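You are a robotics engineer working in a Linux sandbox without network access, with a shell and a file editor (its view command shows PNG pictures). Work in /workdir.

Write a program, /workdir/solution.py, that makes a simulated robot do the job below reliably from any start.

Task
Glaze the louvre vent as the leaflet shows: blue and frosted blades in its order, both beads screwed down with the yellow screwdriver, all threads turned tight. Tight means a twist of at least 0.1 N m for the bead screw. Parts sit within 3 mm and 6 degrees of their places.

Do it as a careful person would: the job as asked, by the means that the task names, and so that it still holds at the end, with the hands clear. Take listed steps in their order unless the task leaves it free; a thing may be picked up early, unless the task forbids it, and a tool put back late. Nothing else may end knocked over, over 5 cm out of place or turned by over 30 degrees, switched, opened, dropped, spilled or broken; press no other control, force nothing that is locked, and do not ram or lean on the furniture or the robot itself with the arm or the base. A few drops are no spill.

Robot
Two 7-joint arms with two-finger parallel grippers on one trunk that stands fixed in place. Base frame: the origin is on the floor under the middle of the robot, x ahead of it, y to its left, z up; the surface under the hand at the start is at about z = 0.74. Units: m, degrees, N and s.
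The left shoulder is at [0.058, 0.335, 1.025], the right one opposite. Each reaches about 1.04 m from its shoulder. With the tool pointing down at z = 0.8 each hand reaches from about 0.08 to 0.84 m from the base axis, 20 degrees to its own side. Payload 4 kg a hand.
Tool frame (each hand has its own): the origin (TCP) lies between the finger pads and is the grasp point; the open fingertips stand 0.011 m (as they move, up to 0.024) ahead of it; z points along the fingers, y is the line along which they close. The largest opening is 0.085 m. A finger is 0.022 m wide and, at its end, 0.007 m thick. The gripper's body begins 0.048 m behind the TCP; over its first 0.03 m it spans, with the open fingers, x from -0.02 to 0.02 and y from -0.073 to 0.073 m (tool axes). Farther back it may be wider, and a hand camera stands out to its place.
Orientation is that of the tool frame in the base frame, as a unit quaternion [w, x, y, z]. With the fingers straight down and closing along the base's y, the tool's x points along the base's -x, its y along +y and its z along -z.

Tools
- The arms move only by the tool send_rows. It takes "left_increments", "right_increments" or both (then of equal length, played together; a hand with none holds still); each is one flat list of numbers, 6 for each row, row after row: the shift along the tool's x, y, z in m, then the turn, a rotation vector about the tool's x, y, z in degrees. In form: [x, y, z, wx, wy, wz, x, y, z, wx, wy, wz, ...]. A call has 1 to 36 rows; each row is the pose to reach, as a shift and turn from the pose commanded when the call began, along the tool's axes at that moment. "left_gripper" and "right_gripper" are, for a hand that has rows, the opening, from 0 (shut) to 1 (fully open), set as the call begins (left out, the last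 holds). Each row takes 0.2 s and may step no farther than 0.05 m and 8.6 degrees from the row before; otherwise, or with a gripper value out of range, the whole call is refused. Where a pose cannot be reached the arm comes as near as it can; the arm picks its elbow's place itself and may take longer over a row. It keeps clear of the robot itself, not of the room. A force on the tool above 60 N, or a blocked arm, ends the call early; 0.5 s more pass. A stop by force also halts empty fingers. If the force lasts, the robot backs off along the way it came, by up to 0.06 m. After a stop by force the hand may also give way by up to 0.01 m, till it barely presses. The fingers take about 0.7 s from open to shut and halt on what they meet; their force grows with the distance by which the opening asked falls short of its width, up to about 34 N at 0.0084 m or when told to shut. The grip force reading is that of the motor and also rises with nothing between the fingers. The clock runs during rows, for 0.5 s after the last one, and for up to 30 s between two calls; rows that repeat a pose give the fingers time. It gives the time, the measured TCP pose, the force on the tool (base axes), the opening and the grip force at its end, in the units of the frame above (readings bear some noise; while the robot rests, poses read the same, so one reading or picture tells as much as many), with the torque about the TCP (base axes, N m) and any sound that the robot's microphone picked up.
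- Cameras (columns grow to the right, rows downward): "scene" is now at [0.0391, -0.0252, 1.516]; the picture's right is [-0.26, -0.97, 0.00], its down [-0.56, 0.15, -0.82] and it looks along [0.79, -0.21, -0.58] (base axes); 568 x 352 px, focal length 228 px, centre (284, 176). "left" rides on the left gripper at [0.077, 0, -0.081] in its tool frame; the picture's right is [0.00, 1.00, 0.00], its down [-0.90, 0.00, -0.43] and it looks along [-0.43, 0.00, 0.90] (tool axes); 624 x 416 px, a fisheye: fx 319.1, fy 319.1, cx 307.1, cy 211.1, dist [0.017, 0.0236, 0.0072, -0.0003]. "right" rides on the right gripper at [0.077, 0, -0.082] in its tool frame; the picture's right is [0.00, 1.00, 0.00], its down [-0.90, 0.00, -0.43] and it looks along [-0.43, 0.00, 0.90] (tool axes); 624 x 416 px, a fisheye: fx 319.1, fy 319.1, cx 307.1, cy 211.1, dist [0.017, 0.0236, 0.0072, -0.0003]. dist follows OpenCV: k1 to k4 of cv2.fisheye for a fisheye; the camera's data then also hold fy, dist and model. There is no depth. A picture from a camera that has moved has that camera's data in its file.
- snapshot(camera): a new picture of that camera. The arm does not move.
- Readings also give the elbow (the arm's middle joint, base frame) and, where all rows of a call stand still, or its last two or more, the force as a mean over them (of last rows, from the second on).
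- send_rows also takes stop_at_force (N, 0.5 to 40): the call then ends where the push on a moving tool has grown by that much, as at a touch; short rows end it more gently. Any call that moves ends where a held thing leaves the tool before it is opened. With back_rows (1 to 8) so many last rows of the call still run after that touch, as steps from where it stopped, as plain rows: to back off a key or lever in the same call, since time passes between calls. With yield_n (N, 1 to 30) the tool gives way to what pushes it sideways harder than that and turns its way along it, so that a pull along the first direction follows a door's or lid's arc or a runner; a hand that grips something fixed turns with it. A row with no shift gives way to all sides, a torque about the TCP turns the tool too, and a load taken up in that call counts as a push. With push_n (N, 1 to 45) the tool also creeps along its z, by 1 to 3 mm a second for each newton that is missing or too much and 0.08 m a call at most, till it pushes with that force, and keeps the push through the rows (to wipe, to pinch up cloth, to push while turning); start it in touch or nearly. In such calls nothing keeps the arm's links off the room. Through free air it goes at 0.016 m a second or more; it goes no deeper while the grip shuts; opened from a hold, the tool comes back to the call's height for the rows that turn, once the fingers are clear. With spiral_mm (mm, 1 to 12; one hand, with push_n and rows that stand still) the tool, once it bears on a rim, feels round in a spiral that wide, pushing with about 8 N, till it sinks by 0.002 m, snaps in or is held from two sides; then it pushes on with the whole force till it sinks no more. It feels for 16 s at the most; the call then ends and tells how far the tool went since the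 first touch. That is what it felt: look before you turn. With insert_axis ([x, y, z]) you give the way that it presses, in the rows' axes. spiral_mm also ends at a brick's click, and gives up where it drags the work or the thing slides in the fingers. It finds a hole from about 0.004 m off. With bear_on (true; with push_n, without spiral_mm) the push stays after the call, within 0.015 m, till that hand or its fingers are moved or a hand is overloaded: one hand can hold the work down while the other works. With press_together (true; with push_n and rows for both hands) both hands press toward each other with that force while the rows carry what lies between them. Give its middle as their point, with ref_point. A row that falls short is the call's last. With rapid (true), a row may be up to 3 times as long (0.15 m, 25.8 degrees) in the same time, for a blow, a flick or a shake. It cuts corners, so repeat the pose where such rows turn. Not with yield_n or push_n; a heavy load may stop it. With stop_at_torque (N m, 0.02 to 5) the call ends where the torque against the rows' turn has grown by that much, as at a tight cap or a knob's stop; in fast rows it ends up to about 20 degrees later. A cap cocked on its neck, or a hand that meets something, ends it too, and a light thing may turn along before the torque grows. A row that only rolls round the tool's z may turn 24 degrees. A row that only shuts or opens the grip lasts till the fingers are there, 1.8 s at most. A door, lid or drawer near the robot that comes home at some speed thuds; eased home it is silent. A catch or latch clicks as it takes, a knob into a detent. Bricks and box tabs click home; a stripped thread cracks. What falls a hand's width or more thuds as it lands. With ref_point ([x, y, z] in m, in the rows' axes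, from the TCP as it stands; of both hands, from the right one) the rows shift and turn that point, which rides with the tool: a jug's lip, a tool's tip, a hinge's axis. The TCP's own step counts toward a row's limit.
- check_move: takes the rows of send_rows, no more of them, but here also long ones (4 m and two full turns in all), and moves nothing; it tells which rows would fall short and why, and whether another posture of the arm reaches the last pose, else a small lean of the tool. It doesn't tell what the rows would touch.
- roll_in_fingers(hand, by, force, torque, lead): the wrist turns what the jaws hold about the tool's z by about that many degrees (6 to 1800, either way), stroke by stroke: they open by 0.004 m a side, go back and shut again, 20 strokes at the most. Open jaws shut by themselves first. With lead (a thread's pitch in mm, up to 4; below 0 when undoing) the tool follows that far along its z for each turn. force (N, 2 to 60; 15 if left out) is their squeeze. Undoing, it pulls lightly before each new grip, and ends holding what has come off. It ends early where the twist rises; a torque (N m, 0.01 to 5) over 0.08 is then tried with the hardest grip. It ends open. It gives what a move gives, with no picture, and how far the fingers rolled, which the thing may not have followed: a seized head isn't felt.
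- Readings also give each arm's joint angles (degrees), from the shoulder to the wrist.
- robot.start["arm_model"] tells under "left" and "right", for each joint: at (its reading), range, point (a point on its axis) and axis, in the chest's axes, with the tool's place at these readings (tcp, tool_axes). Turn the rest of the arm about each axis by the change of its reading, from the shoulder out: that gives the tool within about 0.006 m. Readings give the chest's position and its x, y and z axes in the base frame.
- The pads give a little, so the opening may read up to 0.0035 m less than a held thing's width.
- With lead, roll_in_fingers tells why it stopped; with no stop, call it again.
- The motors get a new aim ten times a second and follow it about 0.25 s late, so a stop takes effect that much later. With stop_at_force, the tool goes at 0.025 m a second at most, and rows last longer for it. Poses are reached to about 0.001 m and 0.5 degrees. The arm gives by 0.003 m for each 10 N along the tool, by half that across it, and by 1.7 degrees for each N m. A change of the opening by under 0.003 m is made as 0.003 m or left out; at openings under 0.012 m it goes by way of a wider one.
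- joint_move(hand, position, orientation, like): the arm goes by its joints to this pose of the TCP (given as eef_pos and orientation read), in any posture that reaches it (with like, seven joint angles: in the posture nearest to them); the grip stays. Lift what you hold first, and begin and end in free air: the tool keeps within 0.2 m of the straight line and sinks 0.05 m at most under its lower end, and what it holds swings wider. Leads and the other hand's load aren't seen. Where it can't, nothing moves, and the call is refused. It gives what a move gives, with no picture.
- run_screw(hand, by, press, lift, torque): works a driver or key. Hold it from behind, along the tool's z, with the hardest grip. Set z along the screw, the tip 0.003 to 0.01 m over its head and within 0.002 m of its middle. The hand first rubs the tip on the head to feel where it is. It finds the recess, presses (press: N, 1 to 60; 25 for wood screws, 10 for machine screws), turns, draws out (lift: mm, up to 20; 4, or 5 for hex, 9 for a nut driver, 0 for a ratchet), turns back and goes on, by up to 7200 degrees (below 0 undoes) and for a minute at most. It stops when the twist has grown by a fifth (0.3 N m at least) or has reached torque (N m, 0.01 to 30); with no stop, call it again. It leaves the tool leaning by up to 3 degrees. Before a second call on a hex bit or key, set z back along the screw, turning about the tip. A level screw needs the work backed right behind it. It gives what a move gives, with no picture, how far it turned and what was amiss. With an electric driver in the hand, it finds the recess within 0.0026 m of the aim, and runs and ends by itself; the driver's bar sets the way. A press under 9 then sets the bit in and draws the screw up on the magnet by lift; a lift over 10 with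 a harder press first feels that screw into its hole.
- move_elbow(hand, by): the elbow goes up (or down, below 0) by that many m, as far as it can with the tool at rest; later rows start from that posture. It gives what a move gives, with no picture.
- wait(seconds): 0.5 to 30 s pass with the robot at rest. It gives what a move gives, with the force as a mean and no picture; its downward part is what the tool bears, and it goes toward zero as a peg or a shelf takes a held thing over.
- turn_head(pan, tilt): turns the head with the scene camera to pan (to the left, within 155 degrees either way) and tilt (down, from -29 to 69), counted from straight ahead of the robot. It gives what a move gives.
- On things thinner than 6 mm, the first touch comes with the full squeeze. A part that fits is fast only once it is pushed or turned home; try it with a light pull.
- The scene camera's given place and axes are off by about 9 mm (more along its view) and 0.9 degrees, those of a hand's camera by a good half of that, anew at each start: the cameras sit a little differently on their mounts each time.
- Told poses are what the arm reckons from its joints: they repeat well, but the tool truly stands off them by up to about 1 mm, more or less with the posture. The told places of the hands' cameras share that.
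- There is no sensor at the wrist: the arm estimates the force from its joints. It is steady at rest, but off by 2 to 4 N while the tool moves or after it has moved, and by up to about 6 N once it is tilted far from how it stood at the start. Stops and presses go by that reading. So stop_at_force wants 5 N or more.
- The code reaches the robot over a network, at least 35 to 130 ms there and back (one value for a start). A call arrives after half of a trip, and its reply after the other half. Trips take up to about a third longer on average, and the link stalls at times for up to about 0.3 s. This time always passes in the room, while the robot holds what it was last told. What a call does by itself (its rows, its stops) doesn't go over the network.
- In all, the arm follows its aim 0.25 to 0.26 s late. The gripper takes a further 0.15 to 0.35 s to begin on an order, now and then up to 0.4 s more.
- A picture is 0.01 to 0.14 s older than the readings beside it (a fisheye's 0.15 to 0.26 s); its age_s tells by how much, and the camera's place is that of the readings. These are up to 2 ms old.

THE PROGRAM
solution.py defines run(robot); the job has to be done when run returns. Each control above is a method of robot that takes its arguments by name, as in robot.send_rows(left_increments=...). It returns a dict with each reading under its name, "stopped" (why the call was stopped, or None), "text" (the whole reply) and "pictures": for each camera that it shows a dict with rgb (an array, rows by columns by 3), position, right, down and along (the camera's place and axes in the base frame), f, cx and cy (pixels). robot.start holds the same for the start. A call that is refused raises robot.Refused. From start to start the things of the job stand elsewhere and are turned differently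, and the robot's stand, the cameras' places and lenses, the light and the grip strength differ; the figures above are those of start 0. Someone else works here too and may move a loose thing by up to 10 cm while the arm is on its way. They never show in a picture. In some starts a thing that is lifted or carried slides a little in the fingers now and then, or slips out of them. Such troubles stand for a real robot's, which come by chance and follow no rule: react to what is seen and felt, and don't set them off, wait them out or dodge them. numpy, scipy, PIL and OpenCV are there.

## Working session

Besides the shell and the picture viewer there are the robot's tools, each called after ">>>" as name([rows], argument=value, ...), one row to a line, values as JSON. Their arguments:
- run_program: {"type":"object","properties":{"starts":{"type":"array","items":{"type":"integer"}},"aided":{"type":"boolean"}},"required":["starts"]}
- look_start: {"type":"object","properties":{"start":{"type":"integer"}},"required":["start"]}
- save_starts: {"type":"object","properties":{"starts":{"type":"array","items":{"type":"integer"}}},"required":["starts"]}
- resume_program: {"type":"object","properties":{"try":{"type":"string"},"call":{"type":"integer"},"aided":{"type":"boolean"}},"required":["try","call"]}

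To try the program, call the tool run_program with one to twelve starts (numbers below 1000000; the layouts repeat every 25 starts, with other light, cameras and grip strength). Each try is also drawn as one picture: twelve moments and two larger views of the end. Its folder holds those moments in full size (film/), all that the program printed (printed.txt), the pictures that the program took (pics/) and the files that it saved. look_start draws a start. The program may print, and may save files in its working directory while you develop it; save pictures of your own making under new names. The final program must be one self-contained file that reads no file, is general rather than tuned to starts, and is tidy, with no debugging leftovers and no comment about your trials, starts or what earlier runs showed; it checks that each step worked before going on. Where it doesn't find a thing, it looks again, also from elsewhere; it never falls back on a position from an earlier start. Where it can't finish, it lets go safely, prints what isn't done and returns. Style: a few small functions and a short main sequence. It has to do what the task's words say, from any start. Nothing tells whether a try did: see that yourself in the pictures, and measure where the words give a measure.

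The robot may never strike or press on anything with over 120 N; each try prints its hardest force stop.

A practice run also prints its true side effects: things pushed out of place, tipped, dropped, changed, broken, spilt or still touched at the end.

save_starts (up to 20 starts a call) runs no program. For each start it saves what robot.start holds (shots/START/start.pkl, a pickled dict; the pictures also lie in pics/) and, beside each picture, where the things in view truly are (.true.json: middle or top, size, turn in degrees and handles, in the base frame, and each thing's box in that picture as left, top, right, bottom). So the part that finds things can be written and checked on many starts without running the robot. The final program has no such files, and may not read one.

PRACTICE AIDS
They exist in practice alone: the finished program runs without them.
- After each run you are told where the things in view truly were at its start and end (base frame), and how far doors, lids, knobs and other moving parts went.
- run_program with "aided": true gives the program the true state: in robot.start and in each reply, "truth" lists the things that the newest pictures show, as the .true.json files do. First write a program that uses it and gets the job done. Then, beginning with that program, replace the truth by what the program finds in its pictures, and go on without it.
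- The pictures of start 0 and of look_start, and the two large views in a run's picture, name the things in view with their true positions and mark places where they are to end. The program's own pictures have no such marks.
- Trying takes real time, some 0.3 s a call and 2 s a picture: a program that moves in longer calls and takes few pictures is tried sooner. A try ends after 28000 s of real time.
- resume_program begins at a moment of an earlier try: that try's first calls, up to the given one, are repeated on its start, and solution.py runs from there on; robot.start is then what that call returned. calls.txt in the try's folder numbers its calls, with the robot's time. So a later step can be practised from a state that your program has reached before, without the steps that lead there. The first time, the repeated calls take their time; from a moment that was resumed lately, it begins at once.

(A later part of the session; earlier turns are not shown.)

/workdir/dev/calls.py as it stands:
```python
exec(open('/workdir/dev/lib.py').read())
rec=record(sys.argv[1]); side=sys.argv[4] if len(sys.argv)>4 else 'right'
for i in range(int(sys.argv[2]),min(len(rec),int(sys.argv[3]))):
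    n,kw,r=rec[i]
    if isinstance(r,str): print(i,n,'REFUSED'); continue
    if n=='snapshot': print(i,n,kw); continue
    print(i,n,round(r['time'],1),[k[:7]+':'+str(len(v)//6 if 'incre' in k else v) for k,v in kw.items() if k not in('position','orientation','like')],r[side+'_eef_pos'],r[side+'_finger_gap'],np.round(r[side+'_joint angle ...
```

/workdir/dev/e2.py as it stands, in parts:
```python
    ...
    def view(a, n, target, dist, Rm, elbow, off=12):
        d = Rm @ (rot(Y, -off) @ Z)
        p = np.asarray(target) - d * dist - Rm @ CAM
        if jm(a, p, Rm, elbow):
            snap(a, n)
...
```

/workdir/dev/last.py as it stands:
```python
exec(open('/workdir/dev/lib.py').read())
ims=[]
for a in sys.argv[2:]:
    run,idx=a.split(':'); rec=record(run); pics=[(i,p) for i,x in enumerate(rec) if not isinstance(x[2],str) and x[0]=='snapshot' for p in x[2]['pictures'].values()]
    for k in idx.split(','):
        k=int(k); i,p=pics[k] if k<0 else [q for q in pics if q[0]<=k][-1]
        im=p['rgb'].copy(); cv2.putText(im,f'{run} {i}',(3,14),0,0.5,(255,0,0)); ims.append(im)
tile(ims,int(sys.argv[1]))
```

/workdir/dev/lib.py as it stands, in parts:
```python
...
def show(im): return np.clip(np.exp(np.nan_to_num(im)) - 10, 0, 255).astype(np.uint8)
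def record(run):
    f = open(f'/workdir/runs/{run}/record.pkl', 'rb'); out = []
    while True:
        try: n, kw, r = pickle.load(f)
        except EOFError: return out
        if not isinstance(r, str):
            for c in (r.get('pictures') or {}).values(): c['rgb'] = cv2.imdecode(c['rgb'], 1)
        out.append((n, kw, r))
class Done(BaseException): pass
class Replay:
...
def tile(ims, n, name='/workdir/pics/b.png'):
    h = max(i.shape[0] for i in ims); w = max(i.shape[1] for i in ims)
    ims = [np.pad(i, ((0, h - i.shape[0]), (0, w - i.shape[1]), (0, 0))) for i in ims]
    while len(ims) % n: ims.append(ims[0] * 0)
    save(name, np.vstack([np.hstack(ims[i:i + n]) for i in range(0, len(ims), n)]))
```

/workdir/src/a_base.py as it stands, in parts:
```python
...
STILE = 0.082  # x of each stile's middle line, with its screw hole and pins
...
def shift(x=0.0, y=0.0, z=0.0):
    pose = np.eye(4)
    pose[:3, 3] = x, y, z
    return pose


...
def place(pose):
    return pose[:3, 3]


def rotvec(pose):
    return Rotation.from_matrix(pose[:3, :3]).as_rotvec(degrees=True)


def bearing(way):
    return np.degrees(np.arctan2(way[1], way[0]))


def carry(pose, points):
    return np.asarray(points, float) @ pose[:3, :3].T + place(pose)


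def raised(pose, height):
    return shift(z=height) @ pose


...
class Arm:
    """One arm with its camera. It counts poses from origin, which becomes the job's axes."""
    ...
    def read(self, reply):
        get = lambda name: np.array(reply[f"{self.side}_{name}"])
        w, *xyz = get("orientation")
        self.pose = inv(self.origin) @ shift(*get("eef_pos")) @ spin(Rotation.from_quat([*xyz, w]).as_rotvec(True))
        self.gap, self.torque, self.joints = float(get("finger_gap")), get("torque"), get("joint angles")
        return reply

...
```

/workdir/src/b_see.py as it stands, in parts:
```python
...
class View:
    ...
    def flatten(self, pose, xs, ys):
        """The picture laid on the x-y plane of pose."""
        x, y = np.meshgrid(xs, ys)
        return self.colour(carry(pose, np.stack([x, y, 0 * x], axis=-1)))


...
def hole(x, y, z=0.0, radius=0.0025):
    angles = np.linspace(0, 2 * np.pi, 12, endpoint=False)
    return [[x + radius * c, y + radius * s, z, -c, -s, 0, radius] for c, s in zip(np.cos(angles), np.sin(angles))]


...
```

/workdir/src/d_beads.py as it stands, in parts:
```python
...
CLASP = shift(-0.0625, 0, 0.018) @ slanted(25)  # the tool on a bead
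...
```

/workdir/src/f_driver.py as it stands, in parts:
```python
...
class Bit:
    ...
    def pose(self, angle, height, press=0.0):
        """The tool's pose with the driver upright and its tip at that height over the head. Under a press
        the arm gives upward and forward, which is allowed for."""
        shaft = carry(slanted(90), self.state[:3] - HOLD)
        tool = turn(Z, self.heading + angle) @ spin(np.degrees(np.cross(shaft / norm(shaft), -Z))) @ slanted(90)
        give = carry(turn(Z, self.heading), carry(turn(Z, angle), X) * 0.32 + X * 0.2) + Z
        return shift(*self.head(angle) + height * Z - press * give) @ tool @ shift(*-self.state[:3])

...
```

```bash
cd /workdir; for s in 4 22 7 18 9; do echo == $s; grep -E "bead held|holes|bead down|bead seat|TROUBLE.*pins|STOP" runs/022_start$s/notes.txt | awk '/bead held/{f=1} f' | grep -v "STOP" | cut -c1-150 | head -42; done
```

```text
== 4
[300|184] bead held 0.8054 [-0.0002 -0.0011 -0.0002] [0.0005 1.     0.0529]
[307|186] bead held 0.6265 [0.0002 0.     0.    ] [ 0. -0. -0.]
[307|186] holes 0.9989 [ 0.0004 -0.0006  0.0004] 0.0
[310|188] bead down 8 [-0.0004  0.0007  0.0006] [-0.29 -0.04 -0.17] [-13.4  77.8 -69.1  31.4  42.7  75.8  78.6]
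[317|192] bead seat 1 0.9782 [ 0.0001 -0.0012  0.001 ] -0.3305
[334|204] bead held 0.8909 [-0.0008 -0.0012 -0.0049] [-0.0071  5.     -0.1617]
[341|206] bead held 0.5825 [-0.0001 -0.      0.    ] [ 0.  0. -0.]
[341|206] holes 0.9976 [ 0.0008 -0.0003  0.0002] -0.2796
[344|208] bead down 0 [ 0.0024 -0.0011  0.002 ] [-0.21 -0.12 -0.32] [-32.8  70.9 -72.2  73.6  39.4  62.8  62.2]
[348|212] bead seat -1 0.709 [-0.0024  0.002  -0.003 ] 1.3053
[348|212] TROUBLE near bead a bead does not lie on its pins
[360|218] bead seat -1 0.7085 [-0.0022  0.002  -0.0027] 1.1373
[378|230] bead seat -1 0.6983 [-0.0021  0.0016 -0.0028] 1.1653
[395|242] bead seat -1 0.7142 [-0.0021  0.0015 -0.0028] 1.0812
[413|254] bead seat -1 0.7015 [-0.0021  0.0012 -0.0028] 1.1092
[431|266] bead seat -1 0.7142 [-0.002   0.0019 -0.0029] 1.3053
== 22
[287|184] bead held 0.7885 [ 0.0004 -0.0022  0.0007] [-0.0005  1.     -0.0529]
[294|186] bead held 0.6822 [0.0003 0.     0.    ] [ 0. -0. -0.]
[294|186] holes 0.9994 [ 0.0013 -0.0004  0.0007] -0.1492
[298|188] bead down 12 [0.0002 0.0009 0.0006] [-0.01  0.02  0.15] [  3.5  78.8 -70.4  29.6  50.2  67.6  65.1]
[302|192] bead seat 1 0.9809 [-0.0005  0.0001  0.0012] -0.112
[318|204] bead held 0.9044 [ 0.0001 -0.0018 -0.0004] [0.0042 1.     0.4765]
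[326|206] bead held 0.6503 [0.0002 0.     0.    ] [-0.  0.  0.]
[326|206] holes 0.9982 [-0.002  -0.001  -0.0013] 0.2796
[328|208] bead down 0 [0.0003 0.0008 0.0095] [0.1  0.01 0.24] [ -8.8  70.  -70.6  66.6  46.1  61.1  43.1]
[330|210] bead down 0 [0.0005 0.0001 0.0103] [ 0.54 -0.19  0.23] [ -8.8  69.8 -70.3  66.4  45.8  61.4  43.3]
[333|212] bead down 0 [0.0008 0.0005 0.0055] [0.31 0.02 0.48] [ -8.5  70.3 -70.   66.2  45.7  61.   44.1]
[335|214] bead down 0 [-0.0009 -0.0002  0.0101] [0.23 0.2  0.25] [ -8.7  69.6 -69.9  66.7  45.   61.2  43.4]
[337|216] bead down 0 [-0.0002 -0.0002  0.0099] [ 0.29 -0.08  0.25] [ -8.5  69.7 -69.7  65.8  44.8  61.5  44. ]
[339|218] bead down 0 [0.0003 0.0001 0.01  ] [-0.05 -0.02  0.13] [ -8.8  69.4 -69.5  66.8  44.8  60.9  44.3]
[342|220] bead down 0 [0.0009 0.0001 0.0085] [ 0.18 -0.06  0.26] [ -8.8  69.3 -69.2  67.3  44.8  59.7  44.1]
[344|222] bead down 0 [-0.0011 -0.0004  0.0098] [ 0.14 -0.23  0.08] [ -8.4  69.2 -68.8  66.   43.9  61.2  44.2]
[347|224] bead down 0 [-0.0003  0.0004  0.003 ] [ 0.19 -0.17  0.1 ] [ -8.   69.7 -68.3  66.   44.   60.4  44.5]
[347|224] TROUBLE near bead a bead does not go onto its pins
[370|236] bead seat -1 0.9389 [-0.0004  0.0011 -0.0084] -0.3081
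[384|246] bead held 0.9206 [-0.0009 -0.0021 -0.0007] [0.0028 1.     0.3177]
[391|248] bead held 0.6618 [ 0.0007 -0.      0.    ] [-0. -0.  0.]
[391|248] holes 0.9986 [-0.0007 -0.0004 -0.0007] -0.2796
[394|250] bead down 0 [0.0003 0.0003 0.0026] [-0.06 -0.12  0.04] [ -8.6  71.1 -71.5  66.4  47.7  61.5  42.3]
[397|252] bead down 0 [-0.0002 -0.0006  0.0097] [ 0.1  -0.04  0.44] [ -8.8  70.4 -71.5  66.3  47.   62.   42.5]
[399|254] bead down 0 [ 0.0005 -0.0002  0.0028] [0.06 0.03 0.18] [ -8.9  70.7 -70.9  67.2  47.3  60.3  42.4]
[401|256] bead down 0 [0.0001 0.0007 0.0085] [ 0.08 -0.06  0.15] [ -8.4  70.1 -70.7  66.3  46.4  61.6  42.4]
[404|258] bead down 0 [-0.0004  0.0003  0.0028] [ 0.46 -0.17  0.22] [ -8.6  70.7 -70.4  66.4  46.1  60.7  43.2]
[406|260] bead down 0 [0.0001 0.0017 0.0085] [ 0.39 -0.02  0.31] [ -8.5  69.5 -69.9  66.9  45.8  60.7  42.6]
[409|262] bead down 0 [-0.0001 -0.001   0.0082] [ 0.38 -0.03  0.23] [ -8.5  69.5 -69.7  67.   45.5  60.5  42.8]
[411|264] bead down 0 [-0.0007  0.0005  0.0026] [0.42 0.1  0.1 ] [ -8.5  70.2 -69.4  66.2  44.9  60.6  43.9]
[414|266] bead down 0 [-0.     -0.0017  0.0065] [0.23 0.05 0.3 ] [ -8.2  69.6 -69.   66.1  44.6  60.7  43.6]
[414|266] TROUBLE near bead a bead does not go onto its pins
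[437|278] bead seat -1 0.9103 [-0.0008  0.0012 -0.0084] -0.1681
[450|288] bead held 0.9216 [-0.0005 -0.0016  0.0004] [0.0039 1.     0.4441]
[458|290] bead held 0.6694 [0.0001 0.     0.    ] [0. 0. 0.]
[458|290] holes 0.9984 [-0.0007 -0.001  -0.0007] -0.1469
[461|292] bead down 0 [0.0001 0.0006 0.0024] [ 0.2  -0.07  0.37] [ -8.9  71.6 -72.2  66.7  48.8  61.5  41.7]
[465|296] bead seat -1 0.9888 [ 0.0004 -0.0005  0.002 ] 0.084
== 7
[304|192] bead held 0.809 [ 0.0014 -0.0003 -0.0012] [0.0018 2.     0.1059]
[311|194] bead held 0.578 [-0.0003 -0.      0.    ] [-0. -0. -0.]
[311|194] holes 0.9969 [0.0006 0.0004 0.0009] -0.0746
[315|196] bead down 8 [-0.0001  0.0007  0.0008] [-0.2  -0.25 -0.04] [ -4.9  79.  -71.7  28.9  46.3  74.2  72.2]
[319|200] bead seat 1 0.9694 [0.0017 0.0007 0.0027] -0.1401
[336|212] bead held 0.8508 [ 0.0008 -0.0001 -0.001 ] [0.0027 1.     0.3117]
[344|214] bead held 0.6804 [-0.0003  0.      0.    ] [-0.  0.  0.]
[344|214] holes 0.9948 [-0.0001 -0.0001  0.0002] -0.1469
[347|216] bead down 0 [-0.0001  0.0008  0.0027] [-0.32 -0.16  0.24] [-20.4  69.6 -71.7  72.6  44.9  61.3  49.4]
[350|218] bead down 0 [0.     0.001  0.0027] [-0.13 -0.27  0.41] [-20.4  69.6 -71.5  72.2  44.3  61.6  49.9]
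[354|220] bead down 0 [ 0.0004 -0.0016  0.0026] [-0.19 -0.16  0.43] [-20.   69.2 -70.9  72.2  44.   61.6  49.9]
[356|222] bead down 0 [-0.0003 -0.      0.008 ] [-0.17 -0.33  0.29] [-20.1  68.4 -70.7  72.4  43.5  61.7  49.6]
[358|224] bead down 0 [-0.0003  0.0001  0.0048] [-0.07 -0.35  0.04] [-20.3  68.8 -70.5  72.5  43.4  60.7  50.3]
[361|226] bead down 0 [0.0001 0.0013 0.0086] [-0.31 -0.32  0.  ] [-19.9  68.1 -70.2  72.1  42.7  61.7  50.2]
[363|228] bead down 0 [ 0.0006 -0.0015  0.0075] [-0.12 -0.44  0.22] [-20.   68.4 -70.2  72.   42.4  61.6  51.2]
[366|230] bead down 0 [-0.001   0.001   0.0048] [-0.06 -0.13  0.37] [-20.4  68.2 -69.7  72.9  42.5  60.   50.6]
[369|232] bead down 0 [ 0.0002 -0.0013  0.0047] [-0.07 -0.18  0.2 ] [-19.7  68.4 -69.3  71.6  41.9  61.2  51.4]
[369|232] TROUBLE near bead a bead does not go onto its pins
[392|244] bead seat -1 0.9033 [ 0.0007  0.0012 -0.0082] 0.0
[405|254] bead held 0.8521 [ 0.001  -0.0004  0.0004] [0.0018 1.     0.2058]
[413|256] bead held 0.6361 [-0.0007  0.     -0.    ] [-0.  0. -0.]
[413|256] holes 0.9949 [ 0.0003 -0.0007  0.0009] -0.1469
[416|258] bead down 0 [ 0.0001 -0.0001  0.0016] [-0.07 -0.34  0.41] [-20.4  70.1 -72.3  72.4  45.8  61.9  49.2]
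[420|262] bead seat -1 0.9729 [0.0006 0.0006 0.0012] -0.112
== 18
[301|184] bead held 0.6858 [ 0.0007 -0.0008  0.0002] [-0.0097  1.     -1.1059]
[309|186] bead held 0.6797 [0.0001 0.     0.    ] [ 0. -0. -0.]
[309|186] holes 0.997 [-0.0002 -0.0017 -0.0002] 0.1492
[312|188] bead down 20 [-0.0006  0.0009  0.0018] [-0.1   0.31  0.16] [ -1.3  78.8 -68.8  31.1  49.8  60.9  72.4]
[317|192] bead seat 1 0.9704 [ 0.0002 -0.0004  0.0004] -0.1401
[332|204] bead held 0.8909 [0.0009 0.0001 0.0009] [0.0002 1.     0.0235]
[340|206] bead held 0.673 [0.0005 0.     0.    ] [ 0. -0.  0.]
[340|206] holes 0.9934 [-0.      0.0001  0.0009] -0.1469
[343|208] bead down 0 [0.0009 0.0002 0.0007] [-0.26  0.16 -0.07] [ -9.5  72.8 -68.7  54.6  42.5  67.7  54.9]
[347|212] bead seat -1 0.9797 [ 0.0005 -0.0006  0.0012] 0.1401
== 9
[310|184] bead held 0.6782 [-0.001  -0.0008  0.004 ] [ 0.0069 -2.     -0.3941]
[319|186] bead held 0.6137 [-0.0001  0.      0.    ] [ 0. -0.  0.]
[319|186] holes 0.9987 [0.0009 0.0004 0.0004] -0.1492
[323|188] bead down 18 [-0.     -0.0006  0.0036] [-0.12 -0.03 -0.18] [ -2.4  78.3 -66.9  27.3  48.   66.1  74.8]
[326|190] bead down 18 [-0.0003  0.0006  0.0015] [-0.1  -0.24 -0.04] [ -2.9  77.9 -66.1  29.2  47.9  64.7  73.9]
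[330|194] bead seat 1 0.9869 [-0.0005 -0.0005  0.001 ] -0.028
[348|206] bead seat -1 0.94 [-0.0002  0.0006 -0.0078] -0.1401
[362|216] bead held 0.6867 [ 0.0006 -0.001   0.0011] [-0.0042  2.     -0.2382]
[370|218] bead held 0.6418 [0.0002 0.     0.    ] [ 0.  0. -0.]
[370|218] holes 0.9977 [-0.0001 -0.0007  0.0007] -0.1469
[374|220] bead down 0 [0.0002 0.0003 0.0013] [-0.16 -0.25 -0.02] [-15.9  72.7 -69.7  58.6  41.7  66.6  58.2]
[377|224] bead seat -1 0.9714 [-0.0004  0.0002  0.002 ] 0.0
```

```bash
cd /workdir; python dev/calls.py 022_start4 196 213 | cut -c1-190; python dev/last.py 2 022_start4:204,206,212,218
```

```text
196 snapshot {'camera': 'right'}
197 send_rows 324.4 ['right_g:0.5294117647058822', 'right_i:5'] [0.6334, -0.424, 0.8608] 0.0452 [-33  39 -32 102  40  23 -23] [0.3, 2.5, 0.0]  
198 snapshot {'camera': 'right'}
199 send_rows 325.6 ['right_i:1'] [0.6345, -0.4255, 0.8173] 0.0452 [-29  42 -25 103  44  16 -27] [1.5, 1.8, -1.3]  
200 send_rows 327.0 ['right_i:4'] [0.6346, -0.4259, 0.7918] 0.0452 [-26  45 -21 104  45  12 -29] [-0.9, 3.1, 0.4]  
201 send_rows 328.7 ['right_g:0.0', 'right_i:1'] [0.6346, -0.4258, 0.7921] 0.028 [-26  45 -21 104  45  12 -29] [-1.0, 3.2, 0.9]  
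202 send_rows 330.5 ['right_i:6'] [0.6338, -0.426, 0.9223] 0.028 [-38  35 -40  97  35  33 -18] [-1.8, 2.2, -0.7]  
203 send_rows 333.5 ['right_i:12'] [0.7067, -0.2113, 0.9545] 0.028 [-32  60 -74  75  45  54  62] [-1.5, 2.6, -1.1]  
204 snapshot {'camera': 'right'}
205 send_rows 340.8 ['right_i:4'] [0.6876, -0.2136, 0.8726] 0.028 [-26  72 -72  58  38  72  68] [-0.7, 2.6, -0.7]  
206 snapshot {'camera': 'right'}
207 send_rows 342.1 ['right_i:3'] [0.6413, -0.2139, 0.8607] 0.0284 [-33  70 -73  73  39  64  61] [0.4, 1.5, 0.0]  
208 send_rows 344.3 ['stop_at:6', 'right_i:6'] [0.6417, -0.2139, 0.8486] 0.0284 [-33  71 -72  74  39  63  62] [2.0, 0.8, -0.5] stopped in row 6 (right hand): the force on the tool changed 
209 send_rows 345.4 ['right_g:0.47058823529411764', 'right_i:1'] [0.6398, -0.2124, 0.8487] 0.0404 [-32  71 -72  73  40  64  63] [-0.6, 1.4, -0.6]  
210 send_rows 346.6 ['right_i:3'] [0.6401, -0.2324, 0.8833] 0.0404 [-34  68 -74  71  37  68  64] [-2.0, 0.9, -1.5]  
211 send_rows 348.2 ['right_g:1.0', 'right_i:5'] [0.5751, -0.1983, 0.9411] 0.0848 [-38  38 -67 111  57  29  35] [-1.4, 1.9, 0.2]  
212 snapshot {'camera': 'right'}
```

View /workdir/pics/b.png

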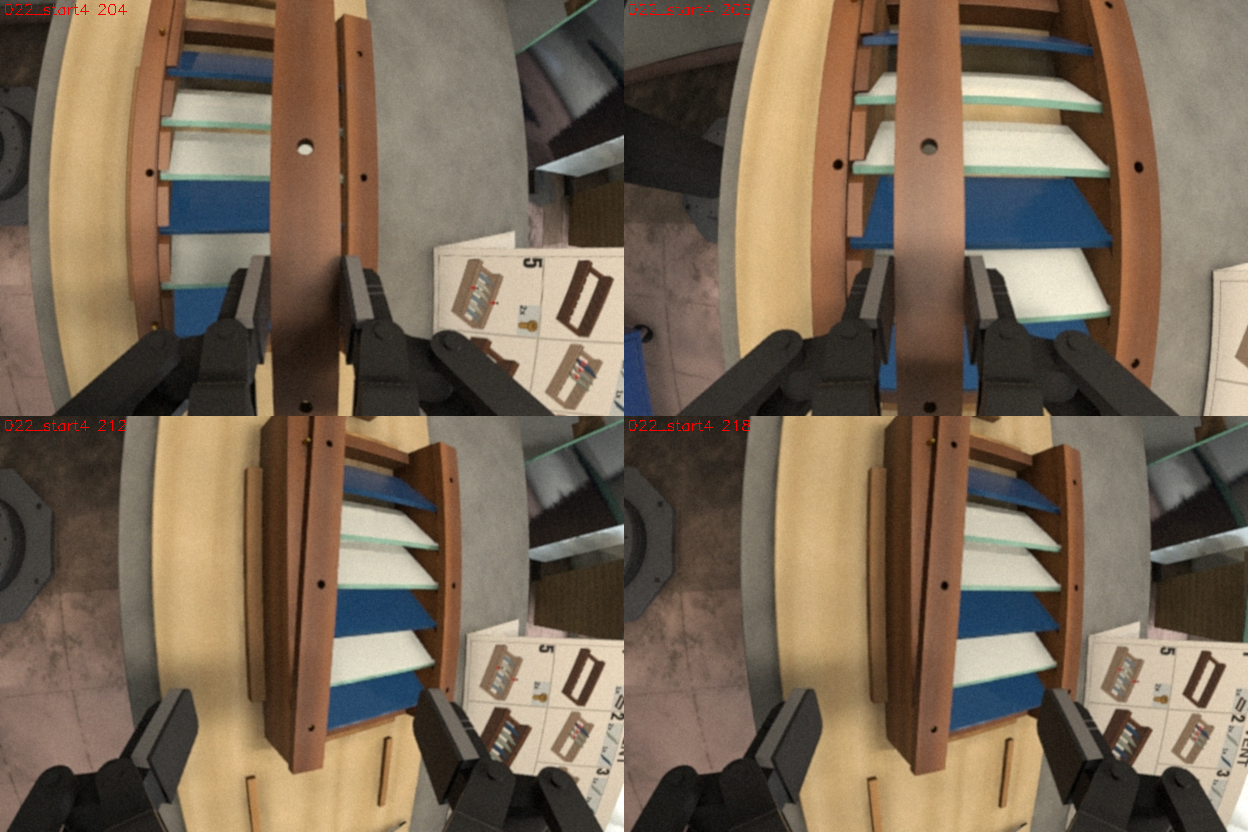

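```bash
cd /workdir; python dev/last.py 3 022_start4:184,186,204,206 022_start22:204,206 022_start7:212,214 022_start9:184; grep -h "bead near\|bead held" runs/022_start4/notes.txt | cut -c1-150; grep -h "bead held" runs/0[12]*/notes.txt | awk '{print}' | grep -v "0\. *-\?0\. *-\?0\.\]" | cut -c1-100 | tail -50
```

```text
[291|178] bead near 0.9894 [-0.0249 -0.216  -0.0459] -0.0281 [-23.2  37.4 -27.9 103.5  43.5  21.8 -33.7]
[300|184] bead held 0.8054 [-0.0002 -0.0011 -0.0002] [0.0005 1.     0.0529]
[307|186] bead held 0.6265 [0.0002 0.     0.    ] [ 0. -0. -0.]
[324|198] bead near 0.9939 [-0.0253 -0.2754 -0.0454] -0.0276 [-33.3  39.3 -32.4 101.5  40.5  23.4 -23.2]
[334|204] bead held 0.8909 [-0.0008 -0.0012 -0.0049] [-0.0071  5.     -0.1617]
[341|206] bead held 0.5825 [-0.0001 -0.      0.    ] [ 0.  0. -0.]
[99|44] bead held 0.2476 [ 0.     -0.0002  0.0002] [-0.      0.     -0.0558]
[131|64] bead held 0.3252 [-0.0027 -0.0004 -0.0032] [-0.     -0.      0.2279]
[135|66] bead held 0.2593 [0.0001 0.0006 0.001 ] [ 0.     -0.      0.0884]
[195|103] bead held 0.3214 [-0.0008 -0.0004 -0.0019] [ 0.      0.     -0.0047]
[200|105] bead held 0.2523 [0.0001 0.0003 0.001 ] [0.001  1.     0.1116]
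[256|142] bead held 0.3319 [-0.0023 -0.0008 -0.0026] [ 0.     -0.     -0.2558]
[261|144] bead held 0.254 [0.0001 0.0002 0.0003] [ 0.     -0.      0.1163]
[91|42] bead held 0.3232 [-0.0012 -0.0005 -0.0016] [-0.     -0.      0.3721]
[96|44] bead held 0.2575 [-0.0008 -0.0007  0.0025] [ 0.0013 -1.     -0.1442]
[126|64] bead held 0.3413 [-0.0023 -0.0009 -0.0028] [0.     0.     0.2837]
[130|66] bead held 0.2731 [-0.0011 -0.0004  0.0046] [ 0.0028 -1.     -0.3163]
[188|103] bead held 0.3347 [-0.0008 -0.0013 -0.0016] [ 0.     -0.     -0.0884]
[193|105] bead held 0.2514 [-0.001  -0.0005  0.005 ] [ 0.0017 -1.     -0.2   ]
[251|142] bead held 0.3293 [-0.0011 -0.0004 -0.001 ] [0.     0.     0.5395]
[256|144] bead held 0.2575 [-0.001  -0.0004  0.0042] [ 0.0015 -1.     -0.1721]
[84|42] bead held 0.3104 [-0.0024 -0.0002 -0.0038] [0.     0.     1.1163]
[89|44] bead held 0.2209 [-0.0001 -0.0003  0.002 ] [ 0.0027 -1.     -0.307 ]
[121|64] bead held 0.3134 [-0.0022 -0.0006 -0.0035] [-0.     -0.      0.6558]
[124|66] bead held 0.2467 [-0.0002 -0.0003 -0.0001] [ 0.      0.     -0.1721]
[184|103] bead held 0.3034 [-0.0007 -0.0007 -0.0018] [-0.     -0.      0.7721]
[189|105] bead held 0.2304 [-0.0014  0.0001  0.0039] [ 0.0005 -1.     -0.0605]
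[245|142] bead held 0.3076 [-0.0012 -0.0016 -0.0016] [ 0.      0.     -0.3116]
[250|144] bead held 0.2227 [0.     0.0001 0.0004] [ 0.     -0.      0.1442]
[85|42] bead held 0.7419 [-0.0003 -0.0008 -0.0004] [-0.     -0.     -0.5794]
[114|62] bead held 0.8575 [ 0.     -0.0014  0.0006] [-0.      0.     -1.0824]
[91|42] bead held 0.7847 [-0.0011 -0.0004  0.    ] [0.0007 1.     0.0794]
[122|62] bead held 0.8917 [ 0.0006 -0.0003  0.0011] [0.     0.     0.0294]
[87|42] bead held 0.8328 [ 0.0007 -0.0012 -0.0013] [0.0021 1.     0.2382]
[117|62] bead held 0.9503 [-0.0003 -0.0008  0.0008] [-0.      0.      0.3941]
[85|42] bead held 0.7734 [ 0.     -0.0012  0.0007] [ 0.     -0.      0.3441]
[116|62] bead held 0.8716 [-0.0013 -0.0016  0.    ] [0.   0.   0.05]
[326|198] bead held 0.8013 [ 0.0003  0.0003 -0.0023] [-0.0019  2.     -0.1089]
[378|232] bead held 0.8544 [-0.     -0.0003 -0.0018] [-0.0028  1.     -0.3206]
[296|184] bead held 0.8307 [-0.0006 -0.0005 -0.0011] [0.0023 1.     0.2647]
[327|204] bead held 0.9022 [-0.001  -0.001   0.0004] [ 0.     -0.      0.0294]
[308|184] bead held 0.7794 [ 0.0014 -0.001  -0.0012] [-0.0131  3.     -0.4999]
[344|208] bead held 0.9231 [ 0.0007 -0.0007 -0.0021] [-0.0065  4.     -0.1852]
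[301|184] bead held 0.6858 [ 0.0007 -0.0008  0.0002] [-0.0097  1.     -1.1059]
[332|204] bead held 0.8909 [0.0009 0.0001 0.0009] [0.0002 1.     0.0235]
[287|184] bead held 0.7885 [ 0.0004 -0.0022  0.0007] [-0.0005  1.     -0.0529]
[318|204] bead held 0.9044 [ 0.0001 -0.0018 -0.0004] [0.0042 1.     0.4765]
[384|246] bead held 0.9206 [-0.0009 -0.0021 -0.0007] [0.0028 1.     0.3177]
[450|288] bead held 0.9216 [-0.0005 -0.0016  0.0004] [0.0039 1.     0.4441]
[300|184] bead held 0.8054 [-0.0002 -0.0011 -0.0002] [0.0005 1.     0.0529]
[334|204] bead held 0.8909 [-0.0008 -0.0012 -0.0049] [-0.0071  5.     -0.1617]
[304|192] bead held 0.809 [ 0.0014 -0.0003 -0.0012] [0.0018 2.     0.1059]
[336|212] bead held 0.8508 [ 0.0008 -0.0001 -0.001 ] [0.0027 1.     0.3117]
[405|254] bead held 0.8521 [ 0.001  -0.0004  0.0004] [0.0018 1.     0.2058]
[310|184] bead held 0.6782 [-0.001  -0.0008  0.004 ] [ 0.0069 -2.     -0.3941]
[362|216] bead held 0.6867 [ 0.0006 -0.001   0.0011] [-0.0042  2.     -0.2382]
```

View /workdir/pics/b.png

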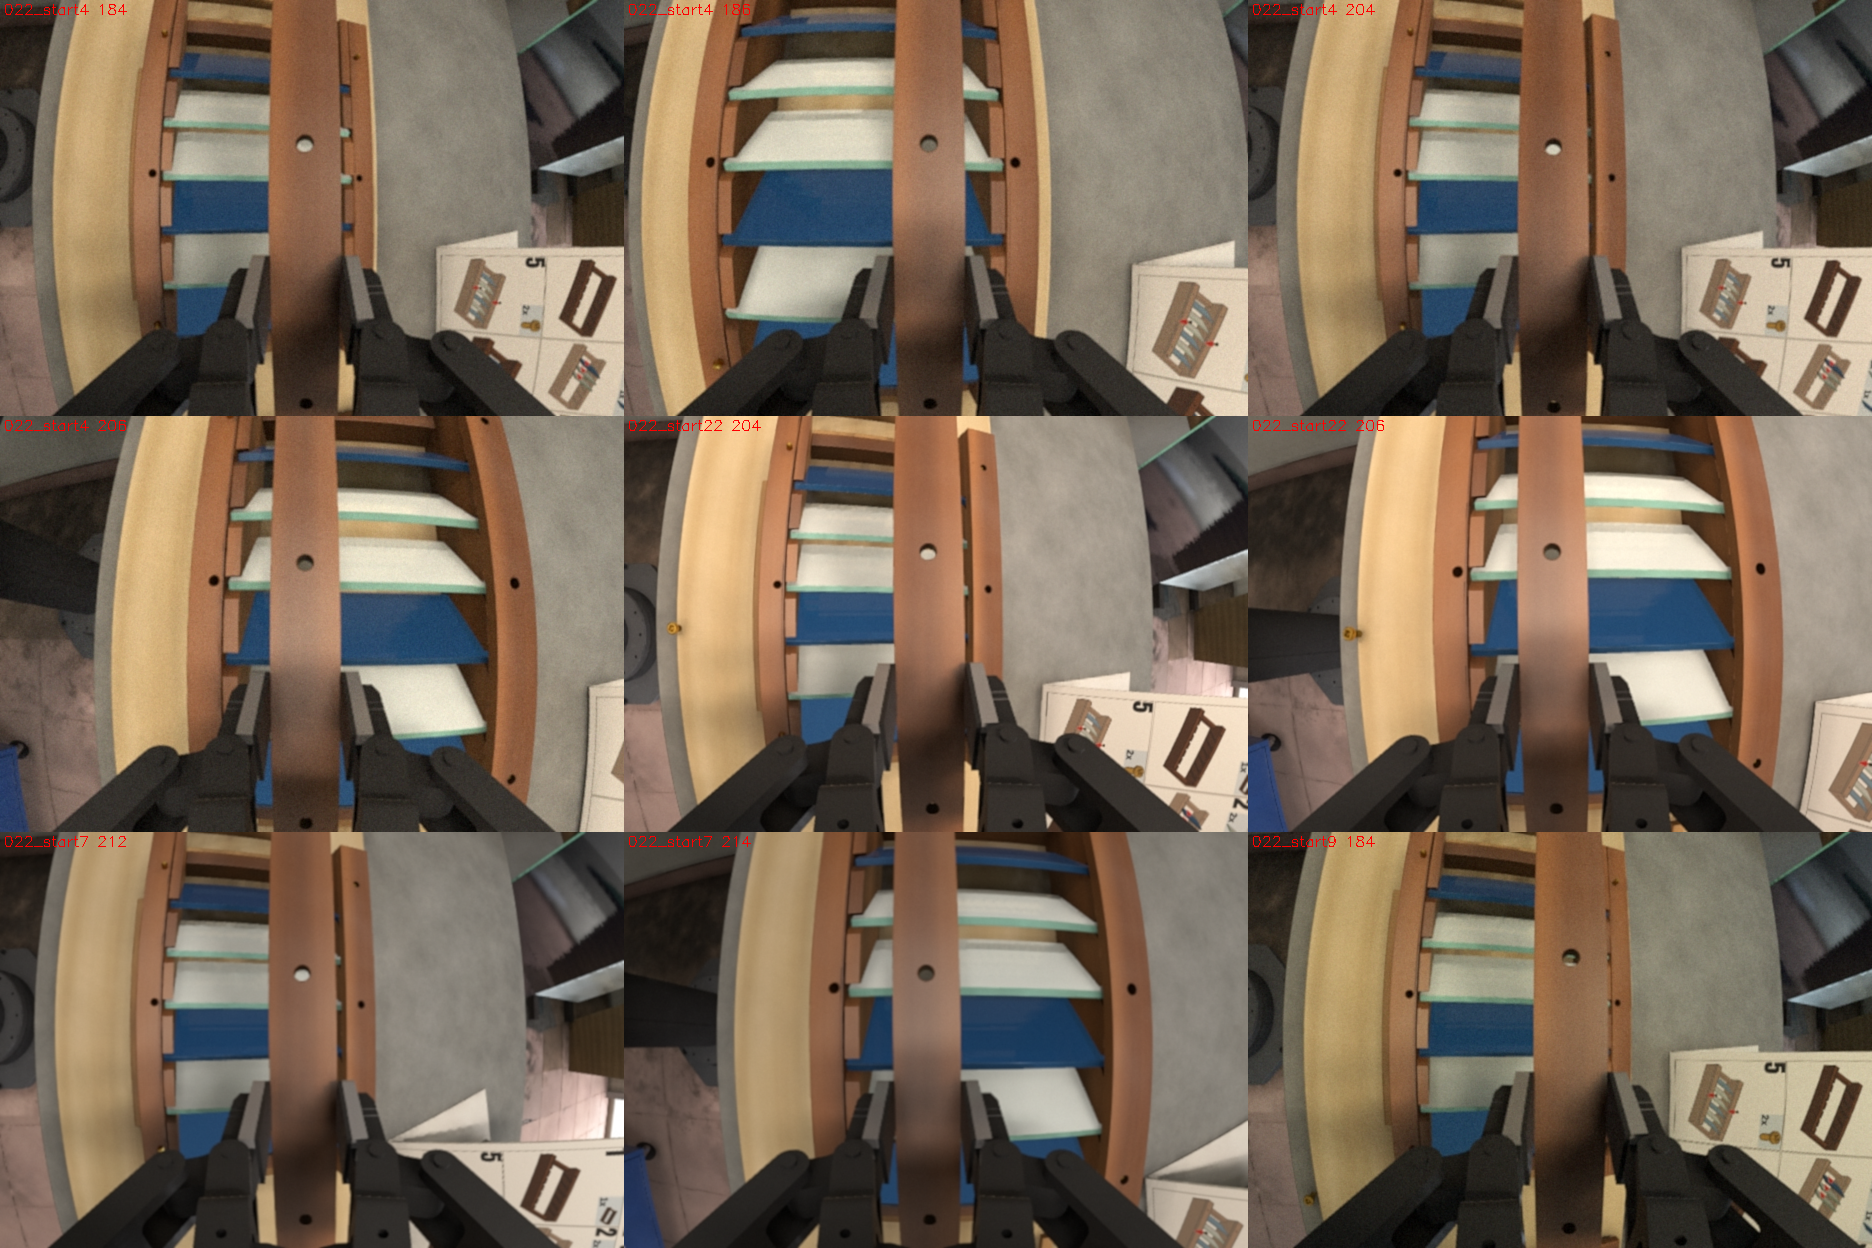

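```bash
cd /workdir; cat > dev/slips.py <<'E'
exec(open('/workdir/dev/lib.py').read())
import re
for f in sorted(glob.glob('/workdir/runs/*/record.pkl')):
    run=f.split('/')[-2]
    if not re.match(sys.argv[1],run): continue
    fh=open(f,'rb'); rec=[]
    while True:
        try: n,kw,r=pickle.load(fh)
        except Exception: break
        if isinstance(r,dict): r.pop('pictures',None)
        rec.append((n,kw,r))
    grips={'left':[], 'right':[]}; count=0
    for i,(n,kw,r) in enumerate(rec):
        if isinstance(r,str) or n=='snapshot' or i==0: continue
        for s in grips:
            if kw.get(s+'_gripper')==0: grips[s].append((i,r['time'],np.array(r[s+'_eef_pos']),r[s+'_finger_gap'])); count+=1
        if r.get('stopped') and 'left the tool' in r['stopped']:
            s='left' if '(left' in r['stopped'] else 'right'; g=grips[s][-1]
            print(run,i,s,'gap',g[3],'calls',i-g[0],'dt %.1f'%(r['time']-g[1]),'moved',np.round(np.array(r[s+'_eef_pos'])-g[2],3),r['stopped'][:20])
    print('   ',run,'grips',count) if len(sys.argv)>2 else None
E
python dev/slips.py '0' ; ls runs | sed 's/.*start//' | sort -n | uniq -c | tr '\n' ';'
```

```text
018_start4 64 left gap 0.0052 calls 2 dt 3.1 moved [-0.    -0.     0.082] stopped in row 5 (le
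019_start1 156 left gap 0.0047 calls 2 dt 3.3 moved [-0.     0.     0.087] stopped in row 5 (le
021_start1 811 right gap 0.0335 calls 394 dt 421.9 moved [-0.001 -0.001  0.115] stopped in row 6 (ri
021_start4 127 right gap 0.0104 calls 2 dt 3.1 moved [-0.002  0.18   0.11 ] stopped in row 5 (ri
021_start4 173 right gap 0.034 calls 1 dt 1.4 moved [-0.001  0.     0.08 ] stopped in row 4 (ri
021_start4 233 right gap 0.0336 calls 2 dt 3.1 moved [-0.128  0.038  0.286] stopped in row 6 (ri
022_start1 182 right gap 0.0281 calls 1 dt 1.5 moved [ 0.    -0.     0.099] stopped in row 5 (ri
022_start1 216 right gap 0.0281 calls 1 dt 1.7 moved [-0.    0.    0.11] stopped in row 6 (ri
022_start13 586 right gap 0.0337 calls 2 dt 4.7 moved [0.    0.001 0.08 ] stopped in row 15 (r
022_start13 601 right gap 0.0333 calls 3 dt 5.7 moved [0.016 0.051 0.177] stopped in row 6 (ri
     13 0;      6 1;      6 4;      1 6;      1 7;      1 9;      6 11;      3 13;      3 16;      1 18;      1 21;      2 22;
```

```bash
cd /workdir; cat > dev/bd.py <<'E'
exec(open('/workdir/dev/lib.py').read())
# replay with notes on bead approach
import io, contextlib
run_=sys.argv[1]
_glide=Arm.glide
def glide(self,*goals,**o):
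    if o.get('stop_at_force')==6 and o.get('step')==0.003:
        m=inv(raised(goals[0],0.017))@self.pose; w=self.pose@inv(raised(goals[0],0.017))
        far=carry(self.pose@inv(CLASP),[[0.11,0,0],[-0.11,0,0]])-carry(raised(goals[0],0.017)@inv(CLASP),[[0.11,0,0],[-0.11,0,0]])
        r=_glide(self,*goals,**o)
        far2=carry(self.pose@inv(CLASP),[[0.11,0,0],[-0.11,0,0]])-carry(raised(goals[0],0.003)@inv(CLASP),[[0.11,0,0],[-0.11,0,0]])
        print('hover',np.round(far.ravel()*1000,1),np.round(rotvec(w),2),'down',np.round(far2.ravel()*1000,1))
        return r
    return _glide(self,*goals,**o)
Arm.glide=glide
def note(*a):
    if a[0] in('holes',): print(a)
def fit_screw(*a): raise Done()
try: run(Replay(run_))
except Done: pass
E
for s in 22 7 4 9; do python dev/bd.py 022_start$s > /tmp/bd$s.txt & done; wait; cat /tmp/bd22.txt /tmp/bd7.txt /tmp/bd4.txt /tmp/bd9.txt | cut -c1-170
```

```text
('holes', np.float32(0.9993766), array([ 0.0013, -0.0004,  0.0007]), np.float64(-0.14917244370269955))
hover [-0.1 -0.4  0.3  0.4 -0.4  0.2] [ 0.05 -0.13  0.13] down [0.3 0.9 0.3 0.2 0.9 0.7]
('holes', np.float32(0.9982249), array([-0.002 , -0.001 , -0.0013]), np.float64(0.27959269185429475))
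hover [ 2.4 -0.3  1.6  1.  -0.3  1.1] [ 0.15 -0.21 -0.37] down [ 1.2  0.9 10.2  0.2  0.9  9.3]
hover [ 0.4 -0.2 -1.  -0.5 -0.2  0.6] [-0.42  0.01 -0.24] down [ 1.2  0.1 10.   0.3  0.1 10.4]
hover [-0.9 -0.6 -0.8  0.1 -0.6  0.5] [-0.34 -0.02  0.25] down [-0.1  0.5  5.7  1.1  0.6  5.4]
hover [-1.5 -1.1 -0.4 -1.7 -1.1 -0.4] [-0.01  0.39 -0.07] down [-0.1 -0.2 10.1 -1.2 -0.2 10.1]
hover [ 0.3 -0.  -0.8 -0.3 -0.  -0.4] [-0.11  0.33 -0.16] down [ 0.6 -0.2  9.9 -0.5 -0.2  9.9]
hover [-0.9 -0.2 -0.3  0.6 -0.2  0.1] [-0.11 -0.13  0.39] down [-0.8  0.1  9.7  0.7  0.1 10.1]
hover [ 0.7 -0.3 -0.3 -0.1 -0.4  0.6] [-0.25 -0.16 -0.2 ] down [0.8 0.2 9.5 1.2 0.2 8.2]
hover [-1.3 -0.6 -1.1 -2.5 -0.6  0.2] [-0.34  0.44 -0.3 ] down [-0.3 -0.4  9.2 -1.5 -0.4 10. ]
hover [-0.8 -0.6 -1.4 -0.1 -0.6 -0.1] [-0.34  0.49  0.21] down [-0.2  0.4  2.7 -0.3  0.4  3.1]
near bead: a bead does not go onto its pins
('holes', np.float32(0.99863046), array([-0.0007, -0.0004, -0.0007]), np.float64(-0.2795926918542949))
hover [ 0.9 -0.4 -0.8  0.9 -0.5 -0.1] [-0.19 -0.03 -0.01] down [0.  0.3 2.3 0.3 0.3 2.7]
hover [-0.3 -0.9 -0.2 -0.2 -0.9  0.2] [-0.11  0.05  0.  ] down [-0.3 -0.6  9.4 -0.2 -0.6  9.8]
hover [ 0.5  0.1  0.7  0.8  0.1 -0.2] [ 0.24 -0.46  0.05] down [ 0.4 -0.1  3.5  0.7 -0.1  2.6]
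hover [-0.8  0.4 -1.1 -0.7  0.4 -0.1] [-0.26  0.21  0.04] down [ 0.4  0.7  7.9 -0.1  0.6  8.6]
hover [-0.1 -0.4  1.3 -0.3 -0.3  0.8] [ 0.15  0.14 -0.06] down [-0.6  0.4  4.  -0.5  0.4  2.5]
hover [ 0.8  2.1 -0.3  0.2  2.1  0.1] [-0.09 -0.25 -0.15] down [0.5 1.7 8.  0.  1.7 8.6]
hover [-0.1 -0.7 -2.1 -0.3 -0.7 -0.8] [-0.35 -0.19 -0.05] down [-0.2 -1.   7.7 -0.  -1.1  8.3]
hover [-2.5  1.4 -1.4 -1.3  1.4 -1.4] [-0.01  0.39  0.33] down [-1.1  0.6  3.3 -0.8  0.6  2.4]
hover [-0.3 -1.4 -1.7  0.9 -1.4 -0.1] [-0.42 -0.02  0.32] down [ 0.3 -1.8  5.9 -0.2 -1.8  6.6]
near bead: a bead does not go onto its pins
('holes', np.float32(0.99840313), array([-0.0007, -0.001 , -0.0007]), np.float64(-0.14693820543047015))
hover [ 1.9 -0.2 -0.3  0.8 -0.2 -0.2] [-0.01 -0.13 -0.29] down [0.5 0.7 2.6 0.1 0.7 2.3]
('holes', np.float32(0.9969292), array([0.0006, 0.0004, 0.0009]), np.float64(-0.07458622185134975))
hover [-0.5  0.1  0.2  0.2  0.   1.3] [-0.29  0.03  0.17] down [-0.3  0.7  0.3  0.   0.7  1. ]
('holes', np.float32(0.9948063), array([-0.0001, -0.0001,  0.0002]), np.float64(-0.14693820543047015))
hover [ 0.1  0.9  0.1 -0.1  0.9 -0.9] [ 0.24 -0.07 -0.06] down [ 0.2  0.8  3.2 -0.1  0.9  2.6]
hover [ 0.8  0.1  0.2  0.   0.1 -0.8] [ 0.24  0.12 -0.18] down [ 0.   1.1  3.7 -0.   1.1  2.5]
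hover [ 0.1 -1.7 -0.5 -0.  -1.7  1.2] [-0.42  0.09 -0.03] down [ 0.3 -1.7  1.9  0.5 -1.7  2.8]
hover [-0.4 -0.1 -0.9 -0.5 -0.1  0.8] [-0.42  0.09 -0.03] down [ 0.3 -0.1  7.2 -0.5 -0.1  8.2]
hover [-0.   0.1  0.  -0.5  0.2 -0.6] [ 0.16 -0.31 -0.12] down [ 0.2  0.2  5.8 -0.3  0.2  4.6]
hover [ 0.  -0.2 -0.7 -0.  -0.2  0.6] [-0.34  0.16 -0.01] down [ 0.6  1.2  7.6 -0.1  1.2  8.9]
hover [-0.9 -1.   0.5  0.6 -1.   0.3] [0.07 0.15 0.41] down [-0.9 -1.5  7.8  1.  -1.5  7.4]
hover [ 0.5  0.5 -0.1 -0.9  0.5 -0.1] [-0.01 -0.25 -0.35] down [ 0.   1.1  5.6 -1.1  1.1  4.6]
hover [ 0.5 -1.8 -2.2  1.1 -1.8 -1.2] [-0.27  0.21  0.17] down [-0.5 -1.3  4.7  0.4 -1.3  4.7]
near bead: a bead does not go onto its pins
('holes', np.float32(0.9949065), array([ 0.0003, -0.0007,  0.0009]), np.float64(-0.14693820543047015))
hover [ 0.1 -0.6  1.2 -0.2 -0.6  1. ] [ 0.07 -0.09 -0.09] down [-0.2 -0.1  1.6  0.2 -0.1  1.6]
('holes', np.float32(0.9988591), array([ 0.0004, -0.0006,  0.0004]), np.float64(0.0))
hover [ 1.2  0.1 -0.8 -0.7  0.1 -0.2] [-0.16  0.06 -0.49] down [ 0.7  0.6 -0.1 -0.7  0.6  0.8]
('holes', np.float32(0.99756795), array([ 0.0008, -0.0003,  0.0002]), np.float64(-0.2795926918542949))
hover [ 6.1 -1.1 -0.2  1.  -1.1  0.1] [-0.08 -0.01 -1.34] down [ 5.8 -1.1  2.7  1.6 -1.   1.8]
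near bead: a bead does not lie on its pins
near bead: no bead is in sight
near bead: no bead is in sight
near bead: no bead is in sight
near bead: no bead is in sight
near bead: no bead is in sight
('holes', np.float32(0.9986903), array([0.0009, 0.0004, 0.0004]), np.float64(-0.14917244370269955))
hover [-0.8 -0.6 -0.9  0.3 -0.6 -0.6] [-0.07  0.22  0.27] down [-0.5 -0.5  4.1  0.1 -0.6  3.4]
hover [-0.8 -0.  -2.4  0.   0.1 -0.6] [-0.48 -0.19  0.21] down [-0.2  0.5  1.2 -0.2  0.5  1.6]
near bead: the bead is no longer where it was
('holes', np.float32(0.9977379), array([-0.0001, -0.0007,  0.0007]), np.float64(-0.14693820543047015))
hover [-0.1 -0.4  0.8 -0.5 -0.4  0.2] [ 0.17 -0.28 -0.1 ] down [0.6 0.3 1.8 0.2 0.3 1.2]Traceback (most recent call last):
  File "/workdir/dev/bd.py", line 19, in <module>
    try: run(Replay(run_))
         ~~~^^^^^^^^^^^^^^
  File "/workdir/src/g_main.py", line 41, in run
    persist(left, right, f"{name} bead", fit_bead, side)
    ~~~~~~~^^^^^^^^^^^^^^^^^^^^^^^^^^^^^^^^^^^^^^^^^^^^^
  File "/workdir/src/g_main.py", line 29, in persist
    raise Trouble(name)
Trouble: near bead
```

```bash
cd /workdir; cat > dev/bd2.py <<'E'
exec(open('/workdir/dev/lib.py').read())
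_fit=fit; ims=[]
def fit(view,pose,outline,spans,*a,**k):
    r=_fit(view,pose,outline,spans,*a,**k)
    if spans==(0.005,0.005,0.004,1.5):
        g=np.arange(-0.008,0.008,0.0001)
        for x in (-STILE,STILE):
            z=outline[-1][2] if x>0 else 0
            one,s=_fit(view,shift(x,0,z),hole(0,0,radius=0.0032 if z else 0.0025),(0.005,0.005,0,0),coarse=0.001)
            print(x,np.round((place(one)-[x,0,z])*1000,2),end=' ')
            im=show(view.flatten(r[0]@shift(x,0,z),g,g)); cv2.circle(im,(80,80),25,(0,255,0)); ims.append(im)
        print(np.round(place(r[0])*1000,2),bearing(r[0][:,0]))
    return r
def note(*a): pass
def fit_screw(*a): raise Done()
for s in sys.argv[1:]:
    try: run(Replay(s))
    except (Done,Trouble): pass
tile(ims,8)
E
python dev/bd2.py 022_start22 022_start7; python dev/calls.py 022_start22 203 209|cut -c1-140;  python dev/calls.py 022_start22 245 251|cut -c1-140
```

```text
-0.082 [1.11 0.   0.  ] 0.082 [ 1.67 -0.56  0.  ] [ 1.33 -0.44  0.66] -0.14917244370269955
-0.082 [-1.67 -1.78  0.  ] 0.082 [-3.   -0.89  0.  ] [-2.   -1.   -1.34] 0.27959269185429475
near bead: a bead does not go onto its pins
-0.082 [-0.56  0.    0.  ] 0.082 [-1.22 -1.    0.  ] [-0.67 -0.44 -0.66] -0.2795926918542949
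near bead: a bead does not go onto its pins
-0.082 [-0.56 -0.78  0.  ] 0.082 [-1.11 -1.33  0.  ] [-0.67 -1.   -0.66] -0.14693820543047015
-0.082 [0.11 0.78 0.  ] 0.082 [0.89 0.56 0.  ] [0.56 0.44 0.9 ] -0.07458622185134975
-0.082 [-0.22  0.11  0.  ] 0.082 [ 0.11 -0.33  0.  ] [-0.11 -0.11  0.22] -0.14693820543047015
near bead: a bead does not go onto its pins
-0.082 [-0.11 -0.22  0.  ] 0.082 [ 1.   -0.67  0.  ] [ 0.33 -0.67  0.9 ] -0.14693820543047015
203 send_rows 318.2 ['right_i:12'] [0.7067, -0.0134, 0.9552] 0.028 [ -8  61 -70  66  54  54  44] [-0.9, -1.7, -1.1]  
204 snapshot {'camera': 'right'}
205 send_rows 325.6 ['right_i:4'] [0.6867, -0.0147, 0.8715] 0.028 [ -4  73 -72  50  46  71  50] [0.6, -1.6, 0.6]  
206 snapshot {'camera': 'right'}
207 send_rows 326.9 ['right_i:3'] [0.6375, -0.0159, 0.8602] 0.028 [ -9  70 -71  66  46  62  43] [1.1, -0.1, -0.5]  
208 send_rows 328.3 ['stop_at:6', 'right_i:6'] [0.6366, -0.0147, 0.8545] 0.028 [ -9  70 -71  67  46  61  43] [0.4, -1.0, -1.4] stopped in ro
245 send_rows 383.9 ['right_i:12'] [0.7053, -0.0128, 0.9563] 0.028 [ -9  61 -72  67  56  55  43] [-0.7, -1.0, -0.4]  
246 snapshot {'camera': 'right'}
247 send_rows 391.2 ['right_i:4'] [0.6876, -0.0131, 0.871] 0.028 [ -4  73 -72  49  45  71  51] [-1.1, -1.3, 0.4]  
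248 snapshot {'camera': 'right'}
249 send_rows 392.5 ['right_i:3'] [0.6377, -0.014, 0.8598] 0.028 [ -9  70 -72  66  48  63  42] [0.6, -2.0, -0.5]  
250 send_rows 394.5 ['stop_at:6', 'right_i:6'] [0.6371, -0.0133, 0.8486] 0.028 [ -9  71 -72  66  48  62  42] [-0.8, -0.7, 0.6] stopped in ro
```

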